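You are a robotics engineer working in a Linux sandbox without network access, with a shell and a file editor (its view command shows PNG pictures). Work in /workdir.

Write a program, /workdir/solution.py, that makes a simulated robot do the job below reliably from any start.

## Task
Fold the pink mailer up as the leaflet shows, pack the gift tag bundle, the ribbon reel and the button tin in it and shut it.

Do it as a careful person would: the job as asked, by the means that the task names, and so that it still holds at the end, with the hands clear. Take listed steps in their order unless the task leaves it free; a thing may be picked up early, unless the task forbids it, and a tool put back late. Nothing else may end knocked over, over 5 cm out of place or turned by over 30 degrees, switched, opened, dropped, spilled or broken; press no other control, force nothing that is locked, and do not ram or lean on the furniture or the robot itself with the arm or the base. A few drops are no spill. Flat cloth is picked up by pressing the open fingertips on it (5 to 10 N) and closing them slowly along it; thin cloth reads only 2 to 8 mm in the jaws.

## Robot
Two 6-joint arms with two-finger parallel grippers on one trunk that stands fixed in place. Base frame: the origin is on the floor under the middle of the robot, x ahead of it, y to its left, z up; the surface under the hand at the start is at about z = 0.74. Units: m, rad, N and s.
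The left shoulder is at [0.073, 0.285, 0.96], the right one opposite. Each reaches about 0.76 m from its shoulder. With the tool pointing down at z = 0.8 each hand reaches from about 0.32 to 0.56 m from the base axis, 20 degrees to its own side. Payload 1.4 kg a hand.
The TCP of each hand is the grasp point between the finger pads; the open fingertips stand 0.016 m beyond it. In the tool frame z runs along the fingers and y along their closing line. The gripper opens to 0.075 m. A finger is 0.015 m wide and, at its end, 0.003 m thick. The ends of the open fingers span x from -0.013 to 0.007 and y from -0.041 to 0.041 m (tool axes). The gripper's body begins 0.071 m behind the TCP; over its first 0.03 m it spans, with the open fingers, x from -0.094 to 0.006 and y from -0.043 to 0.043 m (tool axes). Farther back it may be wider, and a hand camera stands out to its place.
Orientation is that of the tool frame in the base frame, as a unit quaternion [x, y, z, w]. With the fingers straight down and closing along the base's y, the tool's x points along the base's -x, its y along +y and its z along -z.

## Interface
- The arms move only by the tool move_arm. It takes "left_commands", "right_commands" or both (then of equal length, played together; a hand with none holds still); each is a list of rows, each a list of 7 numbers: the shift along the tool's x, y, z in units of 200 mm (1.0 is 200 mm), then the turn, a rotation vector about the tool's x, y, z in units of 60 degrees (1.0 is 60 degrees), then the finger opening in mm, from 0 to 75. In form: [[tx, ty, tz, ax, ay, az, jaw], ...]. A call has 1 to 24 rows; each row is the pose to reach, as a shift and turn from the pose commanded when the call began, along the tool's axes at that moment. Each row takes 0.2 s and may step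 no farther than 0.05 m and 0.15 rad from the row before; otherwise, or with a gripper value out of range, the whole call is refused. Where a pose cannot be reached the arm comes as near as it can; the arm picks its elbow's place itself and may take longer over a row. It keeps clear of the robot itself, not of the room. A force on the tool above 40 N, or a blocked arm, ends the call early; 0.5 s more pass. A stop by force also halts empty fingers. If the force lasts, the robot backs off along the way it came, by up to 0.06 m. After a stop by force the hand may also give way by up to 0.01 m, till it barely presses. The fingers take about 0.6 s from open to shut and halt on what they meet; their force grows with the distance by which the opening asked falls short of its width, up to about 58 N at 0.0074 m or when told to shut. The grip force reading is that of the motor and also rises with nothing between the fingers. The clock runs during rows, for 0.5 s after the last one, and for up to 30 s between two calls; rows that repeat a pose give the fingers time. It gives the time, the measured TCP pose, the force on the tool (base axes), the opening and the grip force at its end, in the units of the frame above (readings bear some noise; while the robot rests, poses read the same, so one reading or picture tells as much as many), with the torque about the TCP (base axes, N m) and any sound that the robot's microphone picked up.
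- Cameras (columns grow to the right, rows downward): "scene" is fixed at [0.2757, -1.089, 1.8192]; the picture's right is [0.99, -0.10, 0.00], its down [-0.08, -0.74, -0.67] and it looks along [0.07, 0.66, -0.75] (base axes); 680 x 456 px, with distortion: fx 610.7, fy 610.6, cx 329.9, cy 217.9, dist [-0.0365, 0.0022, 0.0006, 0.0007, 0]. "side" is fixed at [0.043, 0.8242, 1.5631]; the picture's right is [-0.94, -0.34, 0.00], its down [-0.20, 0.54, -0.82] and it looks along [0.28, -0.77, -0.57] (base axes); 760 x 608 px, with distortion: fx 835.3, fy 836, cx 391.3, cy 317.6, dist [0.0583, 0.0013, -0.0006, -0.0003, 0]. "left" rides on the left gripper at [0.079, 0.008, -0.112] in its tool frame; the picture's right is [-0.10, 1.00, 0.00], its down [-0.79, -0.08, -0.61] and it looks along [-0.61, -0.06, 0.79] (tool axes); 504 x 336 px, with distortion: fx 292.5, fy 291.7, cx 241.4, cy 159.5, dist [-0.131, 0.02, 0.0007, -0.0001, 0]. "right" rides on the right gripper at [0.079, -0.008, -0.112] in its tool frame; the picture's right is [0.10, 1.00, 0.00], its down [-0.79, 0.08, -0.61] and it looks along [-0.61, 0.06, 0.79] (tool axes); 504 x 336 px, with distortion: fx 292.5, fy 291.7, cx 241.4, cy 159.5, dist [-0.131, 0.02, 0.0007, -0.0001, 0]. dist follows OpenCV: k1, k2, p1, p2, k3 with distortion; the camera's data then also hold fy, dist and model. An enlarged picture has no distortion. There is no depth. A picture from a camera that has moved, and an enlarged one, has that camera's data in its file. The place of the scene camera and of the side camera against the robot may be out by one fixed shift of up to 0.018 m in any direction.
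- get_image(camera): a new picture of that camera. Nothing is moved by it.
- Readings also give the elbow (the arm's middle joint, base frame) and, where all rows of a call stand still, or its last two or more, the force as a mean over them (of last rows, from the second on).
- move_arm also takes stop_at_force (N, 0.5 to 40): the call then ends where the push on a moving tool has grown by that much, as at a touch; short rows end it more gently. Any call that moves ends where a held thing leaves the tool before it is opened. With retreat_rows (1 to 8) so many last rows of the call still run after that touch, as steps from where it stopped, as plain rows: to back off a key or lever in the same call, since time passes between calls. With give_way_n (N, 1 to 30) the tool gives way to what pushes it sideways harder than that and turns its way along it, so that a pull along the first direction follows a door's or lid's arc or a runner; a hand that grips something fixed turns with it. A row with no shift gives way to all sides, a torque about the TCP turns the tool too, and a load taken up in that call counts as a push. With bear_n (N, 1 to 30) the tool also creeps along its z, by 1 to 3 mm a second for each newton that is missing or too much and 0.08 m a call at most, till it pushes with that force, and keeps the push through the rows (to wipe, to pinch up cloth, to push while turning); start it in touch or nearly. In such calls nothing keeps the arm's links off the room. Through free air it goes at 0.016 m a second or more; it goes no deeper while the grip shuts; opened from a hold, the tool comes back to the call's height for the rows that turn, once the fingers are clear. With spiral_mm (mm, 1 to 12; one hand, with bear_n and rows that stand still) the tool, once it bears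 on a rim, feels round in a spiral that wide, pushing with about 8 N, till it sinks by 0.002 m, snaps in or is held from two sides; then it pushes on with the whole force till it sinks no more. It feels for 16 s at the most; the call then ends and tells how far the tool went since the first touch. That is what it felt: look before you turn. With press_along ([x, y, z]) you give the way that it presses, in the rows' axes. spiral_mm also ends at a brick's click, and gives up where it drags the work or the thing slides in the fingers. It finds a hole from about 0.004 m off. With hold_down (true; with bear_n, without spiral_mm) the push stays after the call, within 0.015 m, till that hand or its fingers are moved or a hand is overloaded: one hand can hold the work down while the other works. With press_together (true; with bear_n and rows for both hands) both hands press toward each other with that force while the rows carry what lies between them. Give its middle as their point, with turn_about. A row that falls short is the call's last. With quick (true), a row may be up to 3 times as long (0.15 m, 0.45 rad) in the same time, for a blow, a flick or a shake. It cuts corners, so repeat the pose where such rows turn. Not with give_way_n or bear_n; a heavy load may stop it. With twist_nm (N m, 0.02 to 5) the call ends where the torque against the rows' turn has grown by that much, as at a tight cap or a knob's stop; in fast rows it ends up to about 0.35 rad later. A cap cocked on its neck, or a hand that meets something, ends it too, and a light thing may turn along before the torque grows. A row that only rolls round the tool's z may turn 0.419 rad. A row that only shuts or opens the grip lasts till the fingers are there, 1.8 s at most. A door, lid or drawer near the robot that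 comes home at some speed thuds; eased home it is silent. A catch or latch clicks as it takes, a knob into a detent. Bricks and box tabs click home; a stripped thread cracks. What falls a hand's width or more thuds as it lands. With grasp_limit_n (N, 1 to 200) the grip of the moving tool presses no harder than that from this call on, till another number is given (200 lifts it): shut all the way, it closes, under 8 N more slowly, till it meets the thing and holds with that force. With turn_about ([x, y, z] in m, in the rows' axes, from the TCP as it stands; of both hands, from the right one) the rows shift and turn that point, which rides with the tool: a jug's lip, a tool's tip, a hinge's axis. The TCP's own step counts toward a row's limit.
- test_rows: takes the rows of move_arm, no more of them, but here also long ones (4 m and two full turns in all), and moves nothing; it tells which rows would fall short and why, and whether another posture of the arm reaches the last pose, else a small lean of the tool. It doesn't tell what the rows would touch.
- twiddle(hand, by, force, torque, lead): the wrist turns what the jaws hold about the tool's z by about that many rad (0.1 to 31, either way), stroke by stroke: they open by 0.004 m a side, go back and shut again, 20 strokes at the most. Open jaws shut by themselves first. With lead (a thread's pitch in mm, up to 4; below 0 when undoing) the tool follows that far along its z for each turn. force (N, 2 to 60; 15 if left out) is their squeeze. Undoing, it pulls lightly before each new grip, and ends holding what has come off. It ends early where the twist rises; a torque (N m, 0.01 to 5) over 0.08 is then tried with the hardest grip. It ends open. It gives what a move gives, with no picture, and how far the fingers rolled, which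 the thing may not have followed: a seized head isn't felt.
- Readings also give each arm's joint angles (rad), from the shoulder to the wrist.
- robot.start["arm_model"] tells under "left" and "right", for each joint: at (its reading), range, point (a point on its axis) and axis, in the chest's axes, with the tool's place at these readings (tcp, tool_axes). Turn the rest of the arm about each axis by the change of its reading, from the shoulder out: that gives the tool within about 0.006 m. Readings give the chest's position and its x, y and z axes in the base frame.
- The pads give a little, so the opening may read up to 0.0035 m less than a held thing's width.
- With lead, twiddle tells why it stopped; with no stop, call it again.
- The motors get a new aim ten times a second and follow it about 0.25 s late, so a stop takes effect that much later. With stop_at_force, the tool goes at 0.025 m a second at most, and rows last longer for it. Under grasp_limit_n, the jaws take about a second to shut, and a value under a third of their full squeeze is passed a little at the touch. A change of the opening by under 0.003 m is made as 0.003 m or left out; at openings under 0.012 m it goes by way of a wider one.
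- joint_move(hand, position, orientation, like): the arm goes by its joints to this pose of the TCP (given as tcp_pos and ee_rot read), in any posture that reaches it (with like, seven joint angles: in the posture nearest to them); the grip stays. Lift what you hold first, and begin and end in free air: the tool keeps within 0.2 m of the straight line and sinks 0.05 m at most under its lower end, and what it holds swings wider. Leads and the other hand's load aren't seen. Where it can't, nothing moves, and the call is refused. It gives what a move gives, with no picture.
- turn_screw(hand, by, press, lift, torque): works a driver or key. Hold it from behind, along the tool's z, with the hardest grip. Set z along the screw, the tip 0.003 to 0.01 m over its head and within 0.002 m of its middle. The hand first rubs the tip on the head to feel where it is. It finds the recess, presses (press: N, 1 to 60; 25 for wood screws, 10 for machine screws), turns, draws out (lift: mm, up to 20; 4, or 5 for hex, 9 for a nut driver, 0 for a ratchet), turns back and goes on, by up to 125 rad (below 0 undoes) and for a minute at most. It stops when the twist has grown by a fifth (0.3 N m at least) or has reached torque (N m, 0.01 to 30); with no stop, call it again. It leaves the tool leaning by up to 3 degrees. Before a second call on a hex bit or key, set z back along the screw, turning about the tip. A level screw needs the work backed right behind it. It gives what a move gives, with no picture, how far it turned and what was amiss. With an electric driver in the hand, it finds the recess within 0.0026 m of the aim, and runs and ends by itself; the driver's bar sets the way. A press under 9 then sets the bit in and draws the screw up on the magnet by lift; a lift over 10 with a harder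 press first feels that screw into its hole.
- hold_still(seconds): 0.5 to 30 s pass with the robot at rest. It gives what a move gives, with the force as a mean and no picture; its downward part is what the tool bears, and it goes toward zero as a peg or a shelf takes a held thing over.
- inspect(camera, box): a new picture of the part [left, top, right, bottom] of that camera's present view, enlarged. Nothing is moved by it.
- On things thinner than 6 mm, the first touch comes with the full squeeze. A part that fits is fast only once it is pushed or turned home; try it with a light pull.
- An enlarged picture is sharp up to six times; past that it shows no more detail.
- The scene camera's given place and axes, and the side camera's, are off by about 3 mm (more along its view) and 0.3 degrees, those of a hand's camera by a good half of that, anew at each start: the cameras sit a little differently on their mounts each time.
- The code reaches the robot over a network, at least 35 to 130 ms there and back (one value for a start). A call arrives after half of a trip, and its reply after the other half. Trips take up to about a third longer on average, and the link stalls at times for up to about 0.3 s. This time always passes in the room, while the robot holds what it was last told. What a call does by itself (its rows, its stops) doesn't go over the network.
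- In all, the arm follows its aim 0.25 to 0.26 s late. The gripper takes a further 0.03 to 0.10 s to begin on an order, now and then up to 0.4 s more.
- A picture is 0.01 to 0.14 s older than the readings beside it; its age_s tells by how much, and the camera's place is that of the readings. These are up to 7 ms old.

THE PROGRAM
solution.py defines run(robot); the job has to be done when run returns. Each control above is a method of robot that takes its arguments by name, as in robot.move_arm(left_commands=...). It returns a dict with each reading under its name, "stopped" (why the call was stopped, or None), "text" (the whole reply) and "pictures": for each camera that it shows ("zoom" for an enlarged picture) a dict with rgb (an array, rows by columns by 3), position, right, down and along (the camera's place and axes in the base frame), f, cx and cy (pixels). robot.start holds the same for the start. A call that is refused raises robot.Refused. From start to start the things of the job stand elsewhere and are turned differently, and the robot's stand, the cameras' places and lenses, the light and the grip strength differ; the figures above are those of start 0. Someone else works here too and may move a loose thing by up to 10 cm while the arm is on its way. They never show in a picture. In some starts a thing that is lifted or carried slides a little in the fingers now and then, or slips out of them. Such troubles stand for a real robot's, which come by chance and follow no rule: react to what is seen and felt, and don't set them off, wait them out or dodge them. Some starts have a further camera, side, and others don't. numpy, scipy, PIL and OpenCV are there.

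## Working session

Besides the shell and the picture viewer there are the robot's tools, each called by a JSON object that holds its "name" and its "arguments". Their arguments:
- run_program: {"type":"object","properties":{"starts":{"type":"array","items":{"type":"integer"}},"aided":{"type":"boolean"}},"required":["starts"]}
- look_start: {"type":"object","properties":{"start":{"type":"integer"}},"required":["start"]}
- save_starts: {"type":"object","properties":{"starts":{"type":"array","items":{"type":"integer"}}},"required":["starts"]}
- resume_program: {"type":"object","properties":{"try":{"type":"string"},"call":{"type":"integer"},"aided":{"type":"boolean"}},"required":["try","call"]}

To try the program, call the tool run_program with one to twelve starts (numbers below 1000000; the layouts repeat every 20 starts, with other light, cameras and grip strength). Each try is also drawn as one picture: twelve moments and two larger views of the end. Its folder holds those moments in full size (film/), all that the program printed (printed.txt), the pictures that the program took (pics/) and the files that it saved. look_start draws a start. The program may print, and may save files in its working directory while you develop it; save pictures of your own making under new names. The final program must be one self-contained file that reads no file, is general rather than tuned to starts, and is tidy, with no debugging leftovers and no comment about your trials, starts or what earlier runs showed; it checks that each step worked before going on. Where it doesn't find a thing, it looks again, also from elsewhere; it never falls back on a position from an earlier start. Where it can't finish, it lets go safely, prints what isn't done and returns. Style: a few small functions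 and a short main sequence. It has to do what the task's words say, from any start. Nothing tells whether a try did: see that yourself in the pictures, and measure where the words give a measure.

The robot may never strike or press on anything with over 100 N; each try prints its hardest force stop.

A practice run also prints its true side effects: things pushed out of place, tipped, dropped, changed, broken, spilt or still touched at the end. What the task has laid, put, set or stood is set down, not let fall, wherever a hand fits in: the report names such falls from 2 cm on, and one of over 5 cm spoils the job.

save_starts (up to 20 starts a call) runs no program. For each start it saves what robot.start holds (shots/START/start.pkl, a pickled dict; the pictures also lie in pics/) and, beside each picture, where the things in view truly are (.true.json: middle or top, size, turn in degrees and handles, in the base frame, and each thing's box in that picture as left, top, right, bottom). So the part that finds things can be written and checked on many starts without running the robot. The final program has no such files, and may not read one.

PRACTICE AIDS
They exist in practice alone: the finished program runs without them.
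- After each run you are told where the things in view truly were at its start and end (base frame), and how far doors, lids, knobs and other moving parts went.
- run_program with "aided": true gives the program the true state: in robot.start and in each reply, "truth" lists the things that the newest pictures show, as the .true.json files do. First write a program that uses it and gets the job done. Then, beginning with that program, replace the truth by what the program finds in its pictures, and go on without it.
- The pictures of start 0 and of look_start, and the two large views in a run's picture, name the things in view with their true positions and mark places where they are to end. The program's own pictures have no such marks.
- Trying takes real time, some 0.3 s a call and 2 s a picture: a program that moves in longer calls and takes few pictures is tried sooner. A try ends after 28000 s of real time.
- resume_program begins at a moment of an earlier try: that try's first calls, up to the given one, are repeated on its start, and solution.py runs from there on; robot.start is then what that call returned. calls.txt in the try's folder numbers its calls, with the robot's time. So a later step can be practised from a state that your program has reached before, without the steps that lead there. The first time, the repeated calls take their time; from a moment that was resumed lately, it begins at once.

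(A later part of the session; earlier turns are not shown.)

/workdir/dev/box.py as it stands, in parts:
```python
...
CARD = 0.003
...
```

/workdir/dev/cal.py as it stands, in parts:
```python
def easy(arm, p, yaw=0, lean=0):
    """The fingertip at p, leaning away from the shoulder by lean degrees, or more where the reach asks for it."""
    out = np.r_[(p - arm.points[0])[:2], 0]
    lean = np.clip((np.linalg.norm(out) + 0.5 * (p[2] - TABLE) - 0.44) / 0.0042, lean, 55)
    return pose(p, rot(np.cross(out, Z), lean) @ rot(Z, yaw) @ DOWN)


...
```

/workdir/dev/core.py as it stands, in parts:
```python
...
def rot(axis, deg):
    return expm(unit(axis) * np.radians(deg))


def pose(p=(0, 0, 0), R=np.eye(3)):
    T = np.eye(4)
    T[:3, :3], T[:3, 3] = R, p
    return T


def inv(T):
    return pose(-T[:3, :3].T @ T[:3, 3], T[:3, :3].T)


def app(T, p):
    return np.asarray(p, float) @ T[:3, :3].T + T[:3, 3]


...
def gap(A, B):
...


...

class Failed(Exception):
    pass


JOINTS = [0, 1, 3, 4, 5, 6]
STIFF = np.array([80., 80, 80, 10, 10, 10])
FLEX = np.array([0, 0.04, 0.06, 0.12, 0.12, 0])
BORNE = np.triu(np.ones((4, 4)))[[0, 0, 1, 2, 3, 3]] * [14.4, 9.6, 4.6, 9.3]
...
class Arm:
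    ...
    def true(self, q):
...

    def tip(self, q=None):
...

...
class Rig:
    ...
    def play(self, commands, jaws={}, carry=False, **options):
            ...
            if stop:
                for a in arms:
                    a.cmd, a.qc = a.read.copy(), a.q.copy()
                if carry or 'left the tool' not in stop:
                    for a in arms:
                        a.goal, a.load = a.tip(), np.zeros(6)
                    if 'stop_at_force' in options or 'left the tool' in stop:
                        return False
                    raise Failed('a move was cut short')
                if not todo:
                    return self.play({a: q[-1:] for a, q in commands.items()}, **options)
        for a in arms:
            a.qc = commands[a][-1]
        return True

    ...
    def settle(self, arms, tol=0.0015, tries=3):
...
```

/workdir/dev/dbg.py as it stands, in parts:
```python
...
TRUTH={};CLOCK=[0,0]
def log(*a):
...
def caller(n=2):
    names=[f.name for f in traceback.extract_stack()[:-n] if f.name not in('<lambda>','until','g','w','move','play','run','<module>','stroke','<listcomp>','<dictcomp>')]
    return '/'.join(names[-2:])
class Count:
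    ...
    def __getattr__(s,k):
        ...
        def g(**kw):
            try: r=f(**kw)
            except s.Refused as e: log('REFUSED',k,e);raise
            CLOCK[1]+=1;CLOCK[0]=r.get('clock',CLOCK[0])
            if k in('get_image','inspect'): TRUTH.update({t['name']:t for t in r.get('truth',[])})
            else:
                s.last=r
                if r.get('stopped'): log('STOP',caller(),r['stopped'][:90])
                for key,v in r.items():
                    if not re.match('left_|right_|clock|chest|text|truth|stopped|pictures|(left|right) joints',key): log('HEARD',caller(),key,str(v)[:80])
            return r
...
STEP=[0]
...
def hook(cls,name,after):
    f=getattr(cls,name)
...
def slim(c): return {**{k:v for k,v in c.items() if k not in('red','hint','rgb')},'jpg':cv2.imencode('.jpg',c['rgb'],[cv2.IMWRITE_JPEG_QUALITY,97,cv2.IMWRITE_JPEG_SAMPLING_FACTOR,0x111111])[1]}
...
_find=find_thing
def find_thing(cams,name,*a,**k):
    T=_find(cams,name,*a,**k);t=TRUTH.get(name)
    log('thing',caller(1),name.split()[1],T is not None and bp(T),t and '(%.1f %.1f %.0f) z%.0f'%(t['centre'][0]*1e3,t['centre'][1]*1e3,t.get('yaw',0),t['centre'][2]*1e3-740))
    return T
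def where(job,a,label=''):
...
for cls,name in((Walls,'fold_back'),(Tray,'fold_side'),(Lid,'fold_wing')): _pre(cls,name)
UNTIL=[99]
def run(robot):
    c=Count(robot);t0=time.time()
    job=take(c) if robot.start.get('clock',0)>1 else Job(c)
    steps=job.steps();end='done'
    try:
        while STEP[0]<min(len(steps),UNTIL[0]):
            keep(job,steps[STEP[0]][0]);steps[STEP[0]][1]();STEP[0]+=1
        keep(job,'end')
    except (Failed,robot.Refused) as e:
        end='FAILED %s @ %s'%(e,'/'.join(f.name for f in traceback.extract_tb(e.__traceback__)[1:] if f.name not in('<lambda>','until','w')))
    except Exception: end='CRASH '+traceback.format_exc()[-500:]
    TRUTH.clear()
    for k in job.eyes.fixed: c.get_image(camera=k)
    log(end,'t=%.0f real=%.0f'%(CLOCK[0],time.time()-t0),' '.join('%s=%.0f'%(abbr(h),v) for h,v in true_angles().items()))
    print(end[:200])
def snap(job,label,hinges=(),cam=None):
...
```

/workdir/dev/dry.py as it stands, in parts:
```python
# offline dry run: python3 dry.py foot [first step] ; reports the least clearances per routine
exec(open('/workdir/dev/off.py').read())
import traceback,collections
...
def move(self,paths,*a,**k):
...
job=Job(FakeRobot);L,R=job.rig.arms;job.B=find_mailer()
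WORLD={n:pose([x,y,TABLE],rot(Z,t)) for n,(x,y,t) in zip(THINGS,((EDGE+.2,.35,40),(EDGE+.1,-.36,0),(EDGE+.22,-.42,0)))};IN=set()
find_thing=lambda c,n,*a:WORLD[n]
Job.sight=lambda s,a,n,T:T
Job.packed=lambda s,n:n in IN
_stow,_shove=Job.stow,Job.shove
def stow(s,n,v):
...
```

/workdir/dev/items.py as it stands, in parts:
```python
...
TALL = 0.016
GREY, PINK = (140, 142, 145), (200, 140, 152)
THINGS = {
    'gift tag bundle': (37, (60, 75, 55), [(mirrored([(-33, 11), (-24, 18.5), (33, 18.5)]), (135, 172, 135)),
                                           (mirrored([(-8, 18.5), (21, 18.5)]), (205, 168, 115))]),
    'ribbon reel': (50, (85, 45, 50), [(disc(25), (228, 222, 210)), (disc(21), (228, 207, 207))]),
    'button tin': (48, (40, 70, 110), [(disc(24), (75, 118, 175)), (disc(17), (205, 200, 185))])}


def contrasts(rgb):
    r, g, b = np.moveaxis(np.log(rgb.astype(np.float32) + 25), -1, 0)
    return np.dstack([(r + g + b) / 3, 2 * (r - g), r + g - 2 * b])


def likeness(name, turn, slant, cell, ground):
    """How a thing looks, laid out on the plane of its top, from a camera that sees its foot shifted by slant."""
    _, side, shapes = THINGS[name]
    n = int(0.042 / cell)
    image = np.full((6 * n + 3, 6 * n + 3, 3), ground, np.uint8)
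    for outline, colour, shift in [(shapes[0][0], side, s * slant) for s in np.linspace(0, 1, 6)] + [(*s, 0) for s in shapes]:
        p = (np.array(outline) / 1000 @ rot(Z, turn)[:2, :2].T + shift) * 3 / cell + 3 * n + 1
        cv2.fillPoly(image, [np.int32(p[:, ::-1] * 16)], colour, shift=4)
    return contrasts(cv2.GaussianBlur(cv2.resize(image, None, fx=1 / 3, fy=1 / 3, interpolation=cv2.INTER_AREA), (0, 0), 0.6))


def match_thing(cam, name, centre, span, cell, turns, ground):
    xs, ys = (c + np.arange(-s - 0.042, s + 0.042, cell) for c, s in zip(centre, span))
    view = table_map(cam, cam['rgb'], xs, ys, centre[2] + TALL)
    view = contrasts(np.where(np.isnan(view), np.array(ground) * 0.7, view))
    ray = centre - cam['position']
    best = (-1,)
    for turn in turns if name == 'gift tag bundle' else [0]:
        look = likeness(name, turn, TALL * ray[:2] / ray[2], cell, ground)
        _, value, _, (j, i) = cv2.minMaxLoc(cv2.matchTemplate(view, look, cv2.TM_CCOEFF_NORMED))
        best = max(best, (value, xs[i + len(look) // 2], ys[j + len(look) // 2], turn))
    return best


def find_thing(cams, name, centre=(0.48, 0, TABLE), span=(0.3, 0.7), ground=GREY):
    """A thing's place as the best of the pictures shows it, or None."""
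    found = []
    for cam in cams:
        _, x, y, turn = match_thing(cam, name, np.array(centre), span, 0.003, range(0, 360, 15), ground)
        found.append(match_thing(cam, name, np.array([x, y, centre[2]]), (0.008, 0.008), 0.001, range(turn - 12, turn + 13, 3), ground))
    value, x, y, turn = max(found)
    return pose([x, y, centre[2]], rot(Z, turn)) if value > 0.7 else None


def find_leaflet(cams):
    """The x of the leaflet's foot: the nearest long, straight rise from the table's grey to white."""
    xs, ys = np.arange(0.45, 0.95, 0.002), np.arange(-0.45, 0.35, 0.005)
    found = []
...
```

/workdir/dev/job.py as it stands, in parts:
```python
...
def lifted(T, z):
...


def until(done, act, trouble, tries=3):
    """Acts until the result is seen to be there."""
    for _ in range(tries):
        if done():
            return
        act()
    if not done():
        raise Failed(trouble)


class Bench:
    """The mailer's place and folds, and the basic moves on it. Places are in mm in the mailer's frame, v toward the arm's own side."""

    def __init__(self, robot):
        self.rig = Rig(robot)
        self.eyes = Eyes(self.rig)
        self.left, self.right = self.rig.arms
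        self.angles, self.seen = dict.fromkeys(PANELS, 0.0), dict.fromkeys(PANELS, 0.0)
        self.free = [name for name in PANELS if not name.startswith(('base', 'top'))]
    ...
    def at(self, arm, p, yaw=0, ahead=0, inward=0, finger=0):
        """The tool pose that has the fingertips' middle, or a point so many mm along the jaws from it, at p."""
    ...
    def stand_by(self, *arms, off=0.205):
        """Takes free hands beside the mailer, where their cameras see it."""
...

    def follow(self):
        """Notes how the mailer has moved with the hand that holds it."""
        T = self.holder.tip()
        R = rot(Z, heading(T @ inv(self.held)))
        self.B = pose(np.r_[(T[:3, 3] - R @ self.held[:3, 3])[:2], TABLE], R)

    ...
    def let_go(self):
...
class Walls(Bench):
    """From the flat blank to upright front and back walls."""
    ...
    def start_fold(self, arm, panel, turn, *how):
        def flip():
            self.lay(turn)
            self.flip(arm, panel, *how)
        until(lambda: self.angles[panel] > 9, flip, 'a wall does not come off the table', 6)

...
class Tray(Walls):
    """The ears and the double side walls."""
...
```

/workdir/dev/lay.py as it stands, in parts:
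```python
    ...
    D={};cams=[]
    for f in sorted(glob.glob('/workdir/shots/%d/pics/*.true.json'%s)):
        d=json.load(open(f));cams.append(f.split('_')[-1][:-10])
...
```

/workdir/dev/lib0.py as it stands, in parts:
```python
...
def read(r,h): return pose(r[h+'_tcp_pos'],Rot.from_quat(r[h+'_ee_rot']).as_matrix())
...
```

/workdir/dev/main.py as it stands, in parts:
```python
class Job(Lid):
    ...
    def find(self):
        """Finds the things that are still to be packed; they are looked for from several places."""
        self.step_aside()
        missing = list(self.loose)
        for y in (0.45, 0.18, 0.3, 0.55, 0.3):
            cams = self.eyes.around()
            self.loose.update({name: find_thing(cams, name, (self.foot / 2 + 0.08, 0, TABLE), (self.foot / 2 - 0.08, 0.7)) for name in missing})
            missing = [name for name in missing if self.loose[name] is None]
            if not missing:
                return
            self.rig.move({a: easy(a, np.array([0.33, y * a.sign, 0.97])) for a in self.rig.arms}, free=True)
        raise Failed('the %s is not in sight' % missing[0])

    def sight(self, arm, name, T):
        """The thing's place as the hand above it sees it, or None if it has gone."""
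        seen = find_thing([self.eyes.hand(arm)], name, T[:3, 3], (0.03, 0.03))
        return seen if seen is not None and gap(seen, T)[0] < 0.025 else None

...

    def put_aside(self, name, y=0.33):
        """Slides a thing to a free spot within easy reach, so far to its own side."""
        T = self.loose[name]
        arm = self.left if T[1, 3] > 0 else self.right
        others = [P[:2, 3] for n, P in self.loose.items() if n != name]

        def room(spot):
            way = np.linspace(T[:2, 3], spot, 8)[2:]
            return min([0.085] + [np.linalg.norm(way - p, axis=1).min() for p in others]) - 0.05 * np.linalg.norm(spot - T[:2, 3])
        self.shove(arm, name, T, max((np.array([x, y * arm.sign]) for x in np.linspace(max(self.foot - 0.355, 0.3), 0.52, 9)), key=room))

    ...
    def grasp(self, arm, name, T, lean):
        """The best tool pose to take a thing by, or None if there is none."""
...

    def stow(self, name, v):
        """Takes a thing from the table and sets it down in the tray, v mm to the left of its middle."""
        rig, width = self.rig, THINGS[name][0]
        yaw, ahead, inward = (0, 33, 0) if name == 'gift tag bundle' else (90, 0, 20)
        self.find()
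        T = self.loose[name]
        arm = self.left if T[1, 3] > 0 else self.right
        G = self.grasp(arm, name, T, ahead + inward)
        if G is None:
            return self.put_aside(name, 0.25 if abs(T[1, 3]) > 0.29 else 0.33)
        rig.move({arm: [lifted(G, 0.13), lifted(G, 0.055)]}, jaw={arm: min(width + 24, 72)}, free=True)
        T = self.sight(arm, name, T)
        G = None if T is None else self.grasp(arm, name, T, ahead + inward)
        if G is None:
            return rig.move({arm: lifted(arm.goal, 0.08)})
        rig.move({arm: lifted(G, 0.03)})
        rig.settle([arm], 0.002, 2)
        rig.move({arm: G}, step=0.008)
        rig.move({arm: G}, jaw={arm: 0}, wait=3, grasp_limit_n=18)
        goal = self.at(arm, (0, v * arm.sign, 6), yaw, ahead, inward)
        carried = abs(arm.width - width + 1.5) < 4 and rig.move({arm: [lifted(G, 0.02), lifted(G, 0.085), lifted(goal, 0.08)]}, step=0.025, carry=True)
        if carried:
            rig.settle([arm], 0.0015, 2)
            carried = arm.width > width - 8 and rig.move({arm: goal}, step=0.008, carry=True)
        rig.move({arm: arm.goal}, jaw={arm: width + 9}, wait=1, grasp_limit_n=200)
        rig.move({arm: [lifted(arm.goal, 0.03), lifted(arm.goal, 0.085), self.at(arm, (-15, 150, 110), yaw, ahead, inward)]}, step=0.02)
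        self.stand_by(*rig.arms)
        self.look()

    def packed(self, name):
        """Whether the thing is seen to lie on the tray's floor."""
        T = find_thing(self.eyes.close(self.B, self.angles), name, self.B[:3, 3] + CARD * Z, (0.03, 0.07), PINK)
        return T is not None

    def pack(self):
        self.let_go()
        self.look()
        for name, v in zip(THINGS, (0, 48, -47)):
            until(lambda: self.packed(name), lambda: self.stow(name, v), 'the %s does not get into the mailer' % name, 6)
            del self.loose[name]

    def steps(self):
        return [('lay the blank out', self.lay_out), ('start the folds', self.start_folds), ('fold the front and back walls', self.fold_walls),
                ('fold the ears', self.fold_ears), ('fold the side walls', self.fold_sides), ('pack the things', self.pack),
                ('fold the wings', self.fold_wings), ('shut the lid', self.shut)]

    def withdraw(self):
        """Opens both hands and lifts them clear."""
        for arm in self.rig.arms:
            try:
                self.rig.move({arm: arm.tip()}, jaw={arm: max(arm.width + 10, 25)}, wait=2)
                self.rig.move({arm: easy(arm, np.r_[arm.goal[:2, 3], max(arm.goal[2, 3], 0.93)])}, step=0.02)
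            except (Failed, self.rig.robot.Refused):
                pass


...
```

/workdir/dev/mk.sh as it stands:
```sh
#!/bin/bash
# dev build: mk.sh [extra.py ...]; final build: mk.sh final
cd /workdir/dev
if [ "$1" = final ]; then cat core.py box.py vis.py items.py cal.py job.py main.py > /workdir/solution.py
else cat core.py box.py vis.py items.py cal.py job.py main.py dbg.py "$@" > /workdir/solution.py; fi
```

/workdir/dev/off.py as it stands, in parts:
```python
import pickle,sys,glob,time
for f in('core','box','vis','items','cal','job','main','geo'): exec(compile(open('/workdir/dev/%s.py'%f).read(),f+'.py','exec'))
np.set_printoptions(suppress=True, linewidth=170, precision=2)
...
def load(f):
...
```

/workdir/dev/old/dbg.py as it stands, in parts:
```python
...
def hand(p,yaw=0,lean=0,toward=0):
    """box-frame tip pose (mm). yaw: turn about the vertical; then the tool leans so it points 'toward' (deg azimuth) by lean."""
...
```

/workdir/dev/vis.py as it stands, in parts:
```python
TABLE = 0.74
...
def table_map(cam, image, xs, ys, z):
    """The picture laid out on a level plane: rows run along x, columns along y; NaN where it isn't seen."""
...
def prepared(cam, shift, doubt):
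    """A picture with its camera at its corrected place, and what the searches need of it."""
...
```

View /tmp/m.png

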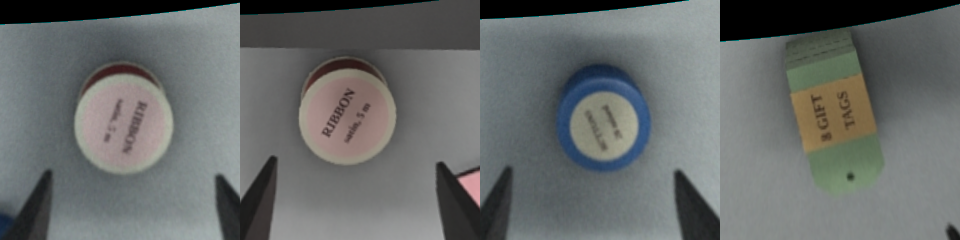

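```bash
cd /workdir/dev; cat > /tmp/t1.py <<'E'
exec(open('/workdir/dev/off.py').read())
import json
def cam(f):
    c=json.load(open('/workdir/'+f+'.json'));c['rgb']=cv2.imread('/workdir/'+f+'.png')[...,::-1].copy()
    return prepared(c,np.eye(4),None)
cases=[('runs/069_start9/pics/044_right','ribbon reel',(.42,-.248)),('runs/069_start18/pics/044_right','ribbon reel',(.241,-.234)),('runs/069_start9/pics/030_right','button tin',(.509,-.257)),('runs/069_start1/pics/508_left','gift tag bundle',(.42,.319))]
def one(c,name,p,span,ground=GREY,z=TABLE):
    _, x, y, turn = match_thing(c, name, np.r_[p,z], span, 0.003, range(0, 360, 15), ground)
    return match_thing(c, name, np.array([x, y, z]), (0.008, 0.008), 0.001, range(turn - 12, turn + 13, 3), ground)
W,HP=1,0.012
def contrasts(rgb,cell):
    r, g, b = np.moveaxis(np.log(rgb.astype(np.float32) + 25), -1, 0)
    light=(r+g+b)/3
    if HP: light=light-cv2.GaussianBlur(light,(0,0),HP/cell)
    return np.dstack([W*light, 2 * (r - g), r + g - 2 * b])
src=open('/workdir/dev/items.py').read()
src=src[src.index('def likeness'):src.index('def find_thing')].replace('(0, 0), 0.6))','(0, 0), 0.6),cell)').replace('contrasts(np.where(np.isnan(view), np.array(ground) * 0.7, view))','contrasts(np.where(np.nan_to_num(view).max(2,keepdims=True)<DARK, np.array(ground) * 0.8, view),cell)')
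exec(src)
S=[]
for s in range(0,40,3):
    for k in('scene','side'):
        f='shots/%d/pics/000_%s'%(s,k)
        if glob.glob('/workdir/'+f+'.png'):
            t=json.load(open('/workdir/'+f+'.true.json'));t=t if isinstance(t,list) else t.get('things',t)
            S.append((cam(f),{x['name']:x for x in t}))
for W,HP,DARK in((1,0,1),(1,0,55),(1,.012,55),(.6,0,55),(.6,.012,55)):
    print(W,HP,DARK,[[round(one(cam(f),name,p,(.035,.035))[0],2) for name in THINGS] for f,n,p in cases])
    pos={n:[] for n in THINGS};neg={n:[] for n in THINGS}
    for c,t in S:
        for n in THINGS:
            v,x,y,_=one(c,n,(.45,0),(.22,.62))
            ok=n in t and np.hypot(x-t[n]['centre'][0],y-t[n]['centre'][1])<.035
            (pos if ok else neg)[n].append(round(v,2))
    for n in THINGS: print('   ',n,len(pos[n]),sorted(pos[n])[:6],np.median(pos[n]),sorted(neg[n])[-4:])
E
time python3 /tmp/t1.py
```

```text
1 0 1 [[0.0, 0.0, 0.0], [0.0, 0.0, 0.0], [0.0, 0.0, 0.0], [0.0, 0.0, 0.0]]
    gift tag bundle 2 [0.87, 0.88] 0.875 [0.48, 0.48, 0.57, 0.82]
    ribbon reel 17 [0.56, 0.77, 0.8, 0.8, 0.81, 0.82] 0.84 [0.38, 0.4, 0.44, 0.49]
    button tin 13 [0.29, 0.46, 0.52, 0.8, 0.81, 0.81] 0.85 [0.3, 0.34, 0.37, 0.4]
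1 0 55 [[0.0, 0.0, 0.0], [0.0, 0.0, 0.0], [0.0, 0.0, 0.0], [0.0, 0.0, 0.0]]
    gift tag bundle 6 [0.87, 0.87, 0.87, 0.89, 0.9, 0.9] 0.88 [0.48, 0.48, 0.58, 0.82]
    ribbon reel 18 [0.45, 0.67, 0.69, 0.7, 0.74, 0.76] 0.785 [0.37, 0.4, 0.45, 0.49]
    button tin 15 [0.47, 0.51, 0.51, 0.54, 0.74, 0.8] 0.81 [0.29, 0.3, 0.32, 0.37]
1 0.012 55 [[0.0, 0.0, 0.0], [0.0, 0.0, 0.0], [0.0, 0.0, 0.0], [0.0, 0.0, 0.0]]
    gift tag bundle 6 [0.86, 0.87, 0.87, 0.89, 0.9, 0.9] 0.88 [0.43, 0.51, 0.6, 0.79]
    ribbon reel 19 [0.45, 0.51, 0.57, 0.61, 0.65, 0.69] 0.73 [0.05, 0.07, 0.42, 0.55]
    button tin 15 [0.5, 0.51, 0.51, 0.59, 0.79, 0.81] 0.83 [0.3, 0.31, 0.31, 0.35]
0.6 0 55 [[0.0, 0.0, 0.0], [0.0, 0.0, 0.0], [0.0, 0.0, 0.0], [0.0, 0.0, 0.0]]
    gift tag bundle 6 [0.86, 0.87, 0.89, 0.89, 0.9, 0.91] 0.89 [0.46, 0.47, 0.64, 0.81]
    ribbon reel 19 [0.39, 0.52, 0.62, 0.64, 0.67, 0.71] 0.76 [0.09, 0.37, 0.46, 0.54]
    button tin 15 [0.54, 0.54, 0.56, 0.59, 0.79, 0.82] 0.84 [0.28, 0.31, 0.33, 0.38]
0.6 0.012 55 [[0.0, 0.0, 0.0], [0.0, 0.0, 0.0], [0.0, 0.0, 0.0], [0.0, 0.0, 0.0]]
    gift tag bundle 6 [0.86, 0.87, 0.89, 0.89, 0.9, 0.91] 0.89 [0.5, 0.61, 0.66, 0.8]
    ribbon reel 19 [0.47, 0.55, 0.56, 0.58, 0.62, 0.68] 0.74 [0.05, 0.07, 0.51, 0.61]
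    button tin 15 [0.54, 0.57, 0.57, 0.63, 0.83, 0.83] 0.85 [0.31, 0.33, 0.37, 0.41]
real	0m48.086s
user	0m45.584s
sys	0m2.846s
```

```bash
cd /workdir/dev; python3 - <<'E'
s=open('items.py').read()
a=s.index('def likeness');b=s.index('def find_thing')
s=s[:a]+'''def likeness(name, turn, slant, cell, ground):
    """How a thing looks, laid out on the plane of its top, from a camera that sees its foot shifted by slant; and where to compare."""
    _, side, shapes = THINGS[name]
    n = int(0.045 / cell)
    image, mask = np.full((6 * n + 3, 6 * n + 3, 3), ground, np.uint8), np.zeros((6 * n + 3, 6 * n + 3), np.float32)
    for outline, colour, shift in [(shapes[0][0], side, s * slant) for s in np.linspace(0, 1, 6)] + [(*s, 0) for s in shapes]:
        p = np.int32(((np.array(outline) / 1000 @ rot(Z, turn)[:2, :2].T + shift) * 3 / cell + 3 * n + 1)[:, ::-1] * 16)
        cv2.fillPoly(image, [p], colour, shift=4)
        cv2.fillPoly(mask, [p], 1, shift=4)
        cv2.polylines(mask, [p], True, 1, int(BORDER / cell), shift=4)
    image, mask = (cv2.resize(i, None, fx=1 / 3, fy=1 / 3, interpolation=cv2.INTER_AREA) for i in (image, mask))
    return contrasts(cv2.GaussianBlur(image, (0, 0), 0.6)), mask / mask.sum()


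def agreement(view, look, weight):
    """The weighted correlation of a look with each part of a view."""
    def sums(image, kernel):
        return cv2.matchTemplate(np.ascontiguousarray(image), kernel, cv2.TM_CCORR)
    look = look - np.tensordot(weight, look, 2)
    spread = sums((view ** 2).sum(2), weight) - sum(sums(view[..., k], weight) ** 2 for k in range(3))
    return sums(view, look * weight[..., None]) / np.sqrt((spread + 0.002) * ((look ** 2).sum(2) * weight).sum())


def match_thing(cam, name, centre, span, cell, turns, ground):
    xs, ys = (c + np.arange(-s - 0.045, s + 0.045, cell) for c, s in zip(centre, span))
    view = table_map(cam, cam['rgb'], xs, ys, centre[2] + TALL)
    view = contrasts(np.where(view.max(2, keepdims=True) > DARK, view, np.array(ground) * 0.7))
    ray = centre - cam['position']
    best = (-1,)
    for turn in turns if name == 'gift tag bundle' else [0]:
        look, weight = likeness(name, turn, TALL * ray[:2] / ray[2], cell, ground)
        _, value, _, (j, i) = cv2.minMaxLoc(agreement(view, look, weight))
        best = max(best, (value, xs[i + len(look) // 2], ys[j + len(look) // 2], turn))
    return best


'''+s[b:]
open('items.py','w').write(s)
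t=open('/tmp/t1.py').read()
a=t.index('W,HP=1');b=t.index('S=[]')
t=t[:a]+'''def contrasts(rgb):
    r, g, b = np.moveaxis(np.log(rgb.astype(np.float32) + 25), -1, 0)
    return np.dstack([W*(r+g+b)/3, 2 * (r - g), r + g - 2 * b])
'''+t[b:]
t=t.replace('for W,HP,DARK in((1,0,1),(1,0,55),(1,.012,55),(.6,0,55),(.6,.012,55))','for W,BORDER,DARK in((1,.04,0),(1,.06,0),(.6,.04,0),(1,.04,45))').replace('print(W,HP,DARK','print(W,BORDER,DARK')
open('/tmp/t1.py','w').write(t)
E
time python3 /tmp/t1.py
```

```text
1 0.04 0 [[0.44, 0.7, 0.23], [0.47, 0.66, 0.2], [0.29, 0.39, 0.87], [0.86, 0.46, 0.32]]
    gift tag bundle 27 [0.78, 0.8, 0.8, 0.81, 0.84, 0.85] 0.87 [0.8]
    ribbon reel 23 [0.56, 0.77, 0.8, 0.8, 0.8, 0.81] 0.83 [0.49, 0.54, 0.58, 0.67]
    button tin 19 [0.46, 0.52, 0.66, 0.77, 0.8, 0.8] 0.86 [0.36, 0.36, 0.36, 0.36]
1 0.06 0 [[0.43, 0.71, 0.19], [0.46, 0.67, 0.15], [0.25, 0.35, 0.86], [0.85, 0.46, 0.23]]
    gift tag bundle 27 [0.78, 0.8, 0.8, 0.81, 0.85, 0.85] 0.87 [0.8]
    ribbon reel 23 [0.56, 0.75, 0.77, 0.81, 0.81, 0.81] 0.83 [0.45, 0.49, 0.52, 0.63]
    button tin 21 [0.28, 0.39, 0.46, 0.5, 0.62, 0.78] 0.85 [0.3, 0.32, 0.32, 0.34]
0.6 0.04 0 [[0.49, 0.62, 0.25], [0.52, 0.6, 0.23], [0.27, 0.31, 0.87], [0.91, 0.48, 0.31]]
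    gift tag bundle 27 [0.76, 0.76, 0.77, 0.79, 0.83, 0.84] 0.87 [0.78]
    ribbon reel 24 [0.4, 0.65, 0.72, 0.75, 0.76, 0.76] 0.8 [0.18, 0.46, 0.46, 0.57]
    button tin 21 [0.41, 0.47, 0.52, 0.57, 0.72, 0.78] 0.87 [0.32, 0.33, 0.34, 0.34]
1 0.04 45 [[0.44, 0.7, 0.23], [0.48, 0.61, 0.21], [0.29, 0.39, 0.87], [0.86, 0.46, 0.32]]
    gift tag bundle 27 [0.78, 0.8, 0.8, 0.81, 0.84, 0.85] 0.87 [0.8]
    ribbon reel 24 [0.52, 0.7, 0.7, 0.76, 0.76, 0.78] 0.825 [0.57, 0.58, 0.6, 0.62]
    button tin 21 [0.46, 0.46, 0.5, 0.55, 0.71, 0.77] 0.85 [0.33, 0.36, 0.36, 0.36]
real	0m56.647s
user	0m54.581s
sys	0m2.279s
```

```bash
cd /workdir/dev; python3 - <<'E'
s=open('items.py').read()
s=s.replace("int(BORDER / cell)","int(0.05 / cell)")
s=s.replace('''    view = contrasts(np.where(view.max(2, keepdims=True) > DARK, view, np.array(ground) * 0.7))
''','''    view = np.where(np.isnan(view[..., :1]), np.array(ground) * 0.7, view)
    view = contrasts(cv2.morphologyEx(view, cv2.MORPH_CLOSE, np.ones((3, 3))) if cell < 0.002 else view)
''')
s=s.replace('''def find_thing(cams, name, centre=(0.48, 0, TABLE), span=(0.3, 0.7), ground=GREY):''','''def find_thing(cams, name, centre, span, least=0.56, ground=GREY):''').replace("if value > 0.7 else None","if value > least else None")
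open('items.py','w').write(s)
t=open('/tmp/t1.py').read()
t=t.replace('((1,.04,0),(1,.06,0),(.6,.04,0),(1,.04,45))','((1,.04,0),)')
t+='''
for f in('486_zoom','487_zoom','488_left','489_right'):
    print(f,[np.round(one(cam('runs/069_start15/pics/'+f),n,(.43,0),(.03,.07),PINK,TABLE+.003),3).tolist() for n in THINGS])
'''
open('/tmp/t1.py','w').write(t)
E
time python3 /tmp/t1.py
```

```text
1 0.04 0 [[0.45, 0.69, 0.22], [0.49, 0.66, 0.19], [0.27, 0.37, 0.87], [0.86, 0.45, 0.28]]
    gift tag bundle 27 [0.78, 0.8, 0.8, 0.81, 0.85, 0.85] 0.88 [0.81]
    ribbon reel 23 [0.56, 0.75, 0.79, 0.81, 0.81, 0.81] 0.83 [0.47, 0.52, 0.55, 0.65]
    button tin 20 [0.4, 0.46, 0.51, 0.64, 0.77, 0.8] 0.855 [0.32, 0.32, 0.34, 0.34]
486_zoom [[0.486, 0.421, -0.017, 180.0], [0.421, 0.41, -0.022, 0.0], [0.198, 0.453, -0.006, 0.0]]
487_zoom [[0.445, 0.408, -0.012, 0.0], [0.484, 0.41, -0.016, 0.0], [0.183, 0.41, -0.012, 0.0]]
488_left [[0.494, 0.441, -0.021, 171.0], [0.327, 0.442, 0.057, 0.0], [0.151, 0.448, 0.054, 0.0]]
489_right [[0.502, 0.437, -0.003, 177.0], [0.478, 0.447, -0.011, 0.0], [0.172, 0.438, -0.065, 0.0]]
real	0m16.695s
user	0m15.705s
sys	0m0.861s
```

```bash
cd /workdir/dev; grep STOP ../runs/069_start6/log.txt; python3 - <<'E'
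s=open('core.py').read()
s=s.replace('''class Failed(Exception):
    pass
''','''class Failed(Exception):
    pass


class Halted(Failed):
    pass
''').replace("raise Failed('a move was cut short')","raise Halted('a move was cut short')")
open('core.py','w').write(s)

s=open('job.py').read()
a=s.index('def until(');b=s.index('class Bench')
s=s[:a]+s[b:]
s=s.replace(" until(lambda"," self.until(lambda")
s=s.replace('''    def follow(self):''','''    def back_off(self, arm):
        """Takes all load off a hand, opens it a little and lifts it."""
        self.rig.move({arm: arm.tip()})
        self.rig.move({arm: arm.goal}, jaw={arm: max(arm.width + 8, 20)}, wait=2, grasp_limit_n=200)
        self.rig.move({arm: [lifted(arm.goal, z) for z in (0.02, 0.08) if arm.goal[2, 3] + z < 0.97] or arm.goal}, step=0.02)

    def until(self, done, act, trouble, tries=3):
        """Acts until the result is seen to be there; after a move that was cut short, the hands back off and it looks anew."""
        for _ in range(tries):
            if done():
                return
            try:
                act()
            except Halted:
                self.holder = None
                for arm in self.rig.arms:
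                    self.back_off(arm)
                self.stand_by(*self.rig.arms)
                self.look(**dict.fromkeys(self.free, 12))
        if not done():
            raise Failed(trouble)

    def follow(self):''')
open('job.py','w').write(s)

s=open('main.py').read()
s=s.replace("(self.foot / 2 - 0.08, 0.7)) for name","(self.foot / 2 - 0.08, 0.7), 0.69) for name")
a=s.index('    def sight(');b=s.index('    def put_aside')
s=s[:a]+'''    def sight(self, arm, name, T, G, jaw):
        """Brings the hand to short of the pose G; gives the place of the thing at T as that hand sees it, or None if it has gone."""
        short = G @ pose([0, 0, -0.055])
        self.rig.move({arm: [lifted(short, 0.07), short]}, jaw={arm: jaw}, free=True)
        seen = find_thing([self.eyes.hand(arm)], name, T[:3, 3], (0.03, 0.03))
        return seen if seen is not None and gap(seen, T)[0] < 0.03 else None

    def shove(self, arm, name, T, target):
        """Slides a thing over the table under the shut fingertips."""
        def over(p, z):
            return easy(arm, np.r_[p[:2], TABLE + TALL + z], 0, 10)
        rig = self.rig
        T = self.sight(arm, name, T, over(T[:3, 3], 0), 70)
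        if T is not None:
            p = T[:3, 3]
            rig.move({arm: over(p, 0.02)}, jaw={arm: 0}, wait=2)
            rig.settle([arm], 0.003, 2)
            rig.move({arm: over(p, 0)}, step=0.008)
            rig.move({arm: over(p, 0)}, push={arm: -3 * Z})
            rig.move({arm: [over(s, 0) for s in np.linspace(p[:2], target, 6)[1:]]}, push={arm: -3 * Z}, step=0.02)
            rig.move({arm: [over(target, z) for z in (0, 0.015, 0.1)]}, step=0.02)

'''+s[b:]
a=s.index('    def stow(');b=s.index('    def steps')
s=s[:a]+'''    def stow(self, name, v):
        """Takes a thing from the table and sets it down in the tray, v mm to the left of its middle."""
        rig, width = self.rig, THINGS[name][0]
        yaw, ahead, inward = (0, 33, 0) if name == 'gift tag bundle' else (90, 0, 20)
        self.find()
        T = self.loose[name]
        if (np.abs(app(inv(self.B), T[:3, 3])[:2]) < [0.05, 0.085]).all():
            return self.loose.pop(name)
        arm = self.left if T[1, 3] > 0 else self.right
        G = self.grasp(arm, name, T, ahead + inward)
        if G is None:
            return self.put_aside(name, 0.25 if abs(T[1, 3]) > 0.29 else 0.33)
        T = self.sight(arm, name, T, G, min(width + 24, 72))
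        G = None if T is None else self.grasp(arm, name, T, ahead + inward)
        if G is None:
            return rig.move({arm: lifted(arm.goal, 0.08)})
        rig.move({arm: lifted(G, 0.03)})
        rig.settle([arm], 0.002, 2)
        rig.move({arm: G}, step=0.008)
        rig.move({arm: G}, jaw={arm: 0}, wait=3, grasp_limit_n=18)
        goal = self.at(arm, (0, v * arm.sign, 6), yaw, ahead, inward)
        carried = abs(arm.width - width + 1.5) < 4 and rig.move({arm: [lifted(G, 0.02), lifted(G, 0.085), lifted(goal, 0.08)]}, step=0.025, carry=True)
        if carried:
            rig.settle([arm], 0.0015, 2)
            carried = arm.width > width - 8 and rig.move({arm: goal}, step=0.008, carry=True)
        rig.move({arm: arm.goal}, jaw={arm: width + 9}, wait=1, grasp_limit_n=200)
        rig.move({arm: [lifted(arm.goal, 0.03), lifted(arm.goal, 0.085)]}, step=0.02)
        rig.move({arm: self.at(arm, (-15, 35, 120), 90, 0, 10)}, jaw={arm: 75}, free=True)
        if find_thing([self.eyes.hand(arm)], name, self.B[:3, 3] + CARD * Z, (0.03, 0.07), ground=PINK) is not None:
            del self.loose[name]
        self.stand_by(*rig.arms)
        self.look()

    def pack(self):
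        self.let_go()
        self.look()
        for name, v in zip(THINGS, (0, 48, -47)):
            self.until(lambda: name not in self.loose, lambda: self.stow(name, v), 'the %s does not get into the mailer' % name, 6)

'''+s[b:]
a=s.index('                self.rig.move({arm: arm.tip()}, jaw');b=s.index('            except (Failed, self.rig')
s=s[:a]+'                self.back_off(arm)\n'+s[b:]
open('main.py','w').write(s)

s=open('dbg.py').read()
s=s.replace('''    T=_find(cams,name,*a,**k);t=TRUTH.get(name)
    log('thing',caller(1),name.split()[1],''','''    T=_find(cams,name,*a,**k);t=TRUTH.get(name)
    if len(cams)==1: pickle.dump(dict(cams=[slim(c) for c in cams],name=name,a=a,k=k,t=t),open('thing%04d.pkl'%CLOCK[1],'wb'))
    log('thing',caller(1).split('/')[0],name.split()[1],'%.2f'%max(SCORE[1::2]),''').replace("def find_thing(cams,name,*a,**k):\n","SCORE=[];_match=match_thing\ndef match_thing(*a):\n    r=_match(*a);SCORE.append(r[0]);return r\ndef find_thing(cams,name,*a,**k):\n    SCORE.clear()\n")
s=s.replace("UNTIL=[99]","""UNTIL=[99];TRACE=set();JOB=[]
def _traced(r,self,commands,*a,**k):
    names={f.name:f.lineno for f in traceback.extract_stack()}
    for n in TRACE&set(names):
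        for arm in commands:
            if arm is not JOB[0].holder: where(JOB[0],arm,'%s:%d'%(n,names[n]))
hook(Rig,'play',_traced)""").replace("    steps=job.steps();end='done'","    steps=job.steps();end='done';JOB.append(job)")
s=s.replace("'play','run'","'play','_traced','run'").replace("r['stopped'][:90]","r['stopped'][:200 if 'limit' in r['stopped'] else 60]")
open('dbg.py','w').write(s)
s=open('dry.py').read()
s=s.replace("find_thing=lambda c,n,*a:WORLD[n]","find_thing=lambda c,n,*a,**k:WORLD[n]\nEyes.hand=lambda *a:None").replace("Job.sight=lambda s,a,n,T:T\nJob.packed=lambda s,n:n in IN\n","")
open('dry.py','w').write(s)
E
python3 dry.py 0.605 & python3 dry.py 0.77 | grep -E "stow|sight|shove|FAIL"; wait
cat > x1.py <<'E'
TRACE|={'flip','stow','lock_tab'}
_roll=Tray.roll
def roll(self,arm,keys):
    H=[n+arm.tag for n in('outer','top','inner','front ear','back ear')]+['back','front']
    if STEP[0]!=4 or len(keys)<10: 
        _roll(self,arm,keys);snap(self,'rolled',H,arm);return
    for a,b in((0,4),(4,6),(6,7),(7,8),(8,9),(9,10),(10,11),(11,12)):
        _roll(self,arm,keys[a:b]);where(self,arm,'key%d'%(b-1));snap(self,'key%d'%(b-1),H)
Tray.roll=roll
_fs=Tray.fold_side
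def fold_side(self,arm):
    _fs(self,arm);raise Failed('x')
Tray.fold_side=fold_side
_rb=Walls.fold_walls
def fold_walls(self): raise Failed('x')
Walls.fold_walls=fold_walls
E
./mk.sh x1.py
```

```text
 127 STOP flip/flip stopped in row 1 (right hand): the force on the tool passed its limit at 40 N (the reading
stow                       box=-9(Lfinger:flap)
stow/stand_by              box=9(Rfinger:flap)
survey                     arms=6(finger/finger)
drag                       arms=15(finger/finger)
flip                       joint=9(RJ4)
raise_base                 arms=14(rail/finger) box=14(Rfinger:front) boxleaf=14()
raise_base/stand_by        boxleaf=14()
fold_front/pinch           boxleaf=14()
fold_front/bend            table=-7(Rrail)
let_go/release             arms=-1(finger/finger)
seat_tab                   arms=13(finger/finger) box=8(Rfinger:flap)
stow                       box=-9(Lfinger:flap)
stow/stand_by              box=9(Rfinger:flap)
start_flap                 arms=3(finger/finger)
fold_flap                  arms=11(j5/finger) joint=9(RJ4)
rows 2280.0 -> 456.0 s
```

```bash
cd /workdir/dev; sed -i 's/rig.move({arm: self.at(arm, (-15, 35, 120), 90, 0, 10)}, jaw={arm: 75}, free=True)/rig.move({arm: self.at(arm, (-30, v * arm.sign + 10, 120), 90, 0, 10)}, free=True)/' main.py; python3 dry.py 0.605 | grep -E "stow|sight|shove|FAIL"; ./mk.sh x1.py
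```

```text
stow                       box=-3(Lfinger:flap)
stow/stand_by              box=15(Lfinger:flap)
```

{"name": "resume_program", "arguments": {"try": "069_start6", "call": 74, "aided": true}}

```text
start 6: the program ran to its end; ended at 268 s after 156 calls; force stops 0; side effects: none; picture: runs/070_start6/film.png
truly, at the start (base frame, m): pink mailer middle [0.325, -0.115, 0.741], turned -77.0 degrees; gift tag bundle middle [0.388, 0.077, 0.748], turned 170.0 degrees; pink mailer inside top [0.328, -0.114, 0.743], turned -77.0 degrees; ribbon reel middle [0.343, -0.409, 0.748], turned 61.0 degrees; button tin middle [0.423, -0.36, 0.748], turned 21.0 degrees; pink mailer left outer wall middle [0.297, 0.002, 0.741], turned to -0.0 degrees (shut 90.0, open 0.0); pink mailer right front ear middle [0.275, -0.242, 0.741], turned to -0.0 degrees (shut 90.0, open 0.0); pink mailer left wall top middle [0.291, 0.031, 0.741], turned to -0.0 degrees (shut 90.0, open 0.0); pink mailer left front ear middle [0.225, -0.023, 0.741], turned to -0.0 degrees (shut 90.0, open 0.0); pink mailer left inner wall middle [0.284, 0.059, 0.741], turned to -0.0 degrees (shut 90.0, open 0.0); pink mailer right wall top middle [0.358, -0.261, 0.741], turned to -0.0 degrees (shut 90.0, open 0.0); pink mailer right inner wall middle [0.365, -0.289, 0.741], turned to 0.0 degrees (shut 90.0, open 0.0); pink mailer right outer wall middle [0.352, -0.232, 0.741], turned to -0.0 degrees (shut 90.0, open 0.0); pink mailer left back ear middle [0.374, 0.012, 0.741], turned to 0.0 degrees (shut 90.0, open 0.0); pink mailer front wall middle [0.249, -0.132, 0.741], turned to 0.0 degrees (shut 90.0, open 0.0); pink mailer back wall middle [0.401, -0.097, 0.741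], turned to -0.0 degrees (shut 90.0, open 0.0)
truly, at the end (base frame, m): pink mailer middle [0.326, -0.008, 0.742], turned -92.0 degrees; gift tag bundle middle [0.386, 0.32, 0.748], turned 172.0 degrees; pink mailer inside top [0.33, -0.008, 0.743], turned -92.0 degrees; ribbon reel middle [0.343, -0.409, 0.748], turned 61.0 degrees; button tin middle [0.423, -0.36, 0.748], turned 21.0 degrees; pink mailer right inner wall middle [0.321, -0.186, 0.749], turned to 14.2 degrees (shut 90.0, open 0.0); pink mailer right wall top middle [0.322, -0.158, 0.742], turned to 0.4 degrees (shut 90.0, open 0.0); pink mailer right outer wall middle [0.322, -0.128, 0.742], turned to 0.6 degrees (shut 90.0, open 0.0); pink mailer right front ear middle [0.247, -0.118, 0.749], turned to 0.2 degrees (shut 90.0, open 0.0); pink mailer right back ear middle [0.399, -0.122, 0.742], turned to 0.5 degrees (shut 90.0, open 0.0); pink mailer left inner wall middle [0.331, 0.17, 0.749], turned to 14.8 degrees (shut 90.0, open 0.0); pink mailer left wall top middle [0.33, 0.142, 0.742], turned to 0.5 degrees (shut 90.0, open 0.0); pink mailer right lid wing middle [0.478, -0.113, 0.742], turned to 0.1 degrees (shut 90.0, open 0.0); pink mailer front wall middle [0.249, -0.006, 0.749], turned to 16.4 degrees (shut 90.0, open 0.0); pink mailer left outer wall middle [0.329, 0.112, 0.742], turned to 0.5 degrees (shut 90.0, open 0.0); pink mailer left front ear middle [0.253, 0.106, 0.749], turned to 0.3 degrees (shut 90.0, open 0.0)
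truly, parts that move: pink mailer left outer wall turns from 90 (shut) to 0 (open) degrees: -0 at the start, -0.1 to 0.9 on the way, 0.5 at the end; pink mailer right front ear turns from 90 (shut) to 0 (open) degrees: -0 at the start, -0 to 0.2 on the way, 0.2 at the end; pink mailer left wall top turns from 90 (shut) to 0 (open) degrees: -0 at the start, -1.3 to 1 on the way, 0.5 at the end; pink mailer left front ear turns from 90 (shut) to 0 (open) degrees: -0 at the start, -0 to 0.3 on the way, 0.3 at the end; pink mailer left inner wall turns from 90 (shut) to 0 (open) degrees: -0 at the start, -0.2 to 41.3 on the way, 14.8 at the end; pink mailer right wall top turns from 90 (shut) to 0 (open) degrees: -0 at the start, -0 to 5 on the way, 0.4 at the end; pink mailer right inner wall turns from 90 (shut) to 0 (open) degrees: 0 at the start, -0.2 to 39.2 on the way, 14.2 at the end; pink mailer right outer wall turns from 90 (shut) to 0 (open) degrees: -0 at the start, -0.2 to 0.8 on the way, 0.6 at the end
FAILED x @ fold_walls
```

{"name": "resume_program", "arguments": {"try": "069_start13", "call": 321, "aided": true}}

```text
start 13: the program ran to its end; ended at 544 s after 69 calls; force stops 0; side effects: mailer front is still touched; picture: runs/071_start13/film.png
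truly, at the start (base frame, m): pink mailer middle [0.382, 0.0, 0.741], turned -118.0 degrees; gift tag bundle middle [0.508, 0.306, 0.748], turned 60.0 degrees; pink mailer inside top [0.386, -0.002, 0.743], turned -118.0 degrees; ribbon reel middle [0.377, -0.276, 0.748], turned -35.0 degrees; button tin middle [0.462, -0.257, 0.748], turned 83.0 degrees; pink mailer front wall middle [0.314, 0.037, 0.741], turned to 0.0 degrees (shut 90.0, open 0.0); pink mailer left front ear middle [0.368, 0.135, 0.741], turned to -0.0 degrees (shut 90.0, open 0.0); pink mailer right inner wall middle [0.297, -0.158, 0.741], turned to 0.0 degrees (shut 90.0, open 0.0); pink mailer right back ear middle [0.397, -0.135, 0.741], turned to 0.0 degrees (shut 90.0, open 0.0); pink mailer right wall top middle [0.311, -0.132, 0.741], turned to 0.0 degrees (shut 90.0, open 0.0); pink mailer left outer wall middle [0.439, 0.105, 0.741], turned to -0.0 degrees (shut 90.0, open 0.0); pink mailer right lid wing middle [0.471, -0.163, 0.741], turned to 0.0 degrees (shut 90.0, open 0.0); pink mailer right outer wall middle [0.325, -0.106, 0.741], turned to -0.0 degrees (shut 90.0, open 0.0); pink mailer left wall top middle [0.453, 0.132, 0.741], turned to -0.0 degrees (shut 90.0, open 0.0); pink mailer right front ear middle [0.262, -0.063, 0.741], turned to -0.0 degrees (shut 90.0, open 0.0); pink mailer left inner wall middle [0.467, 0.157, 0.741], turned to 0.0 degrees (shut 90.0, open 0.0)
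truly, at the end (base frame, m): pink mailer middle [0.414, -0.02, 0.748], turned -91.0 degrees; gift tag bundle middle [0.508, 0.306, 0.748], turned 60.0 degrees; pink mailer inside top [0.418, -0.02, 0.749], turned -91.0 degrees; ribbon reel middle [0.379, -0.319, 0.748], turned -34.0 degrees; button tin middle [0.485, -0.326, 0.748], turned 83.0 degrees; pink mailer left front ear middle [0.386, 0.069, 0.767], turned to 95.6 degrees (shut 90.0, open 0.0); pink mailer front wall middle [0.362, -0.018, 0.774], turned to 90.5 degrees (shut 90.0, open 0.0); pink mailer left back ear middle [0.447, 0.072, 0.769], turned to 86.0 degrees (shut 90.0, open 0.0); pink mailer left outer wall middle [0.415, 0.1, 0.741], turned to 3.9 degrees (shut 90.0, open 0.0); pink mailer left wall top middle [0.416, 0.129, 0.742], turned to 0.6 degrees (shut 90.0, open 0.0); pink mailer back wall middle [0.468, -0.019, 0.774], turned to 83.6 degrees (shut 90.0, open 0.0); pink mailer left inner wall middle [0.416, 0.158, 0.748], turned to 13.3 degrees (shut 90.0, open 0.0); pink mailer right wall top middle [0.412, -0.145, 0.801], turned to 3.9 degrees (shut 90.0, open 0.0); pink mailer left lid wing middle [0.481, 0.087, 0.843], turned to -7.9 degrees (shut 90.0, open 0.0); pink mailer lid middle [0.477, -0.014, 0.85], turned to -0.8 degrees (shut 90.0, open 0.0); pink mailer right inner wall middle [0.412, -0.126, 0.819], turned to 82.9 degrees (shut 90.0, open 0.0)
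truly, parts that move: pink mailer front wall turns from 90 (shut) to 0 (open) degrees: 0 at the start, 0 to 153.1 on the way, 90.5 at the end; pink mailer left front ear turns from 90 (shut) to 0 (open) degrees: -0 at the start, -53.4 to 163.7 on the way, 95.6 at the end; pink mailer right inner wall turns from 90 (shut) to 0 (open) degrees: 0 at the start, -0.2 to 138.5 on the way, 82.9 at the end; pink mailer right back ear turns from 90 (shut) to 0 (open) degrees: 0 at the start, -20.9 to 160.6 on the way, 90 at the end; pink mailer right wall top turns from 90 (shut) to 0 (open) degrees: 0 at the start, -4 to 26.6 on the way, 3.9 at the end; pink mailer left outer wall turns from 90 (shut) to 0 (open) degrees: -0 at the start, -0.2 to 4.4 on the way, 3.9 at the end; pink mailer right lid wing turns from 90 (shut) to 0 (open) degrees: 0 at the start, -2.2 to 2.8 on the way, -1.3 at the end; pink mailer right outer wall turns from 90 (shut) to 0 (open) degrees: -0 at the start, -0.2 to 90.6 on the way, 90.5 at the end
FAILED x @ fold_sides/fold/fold_side
```

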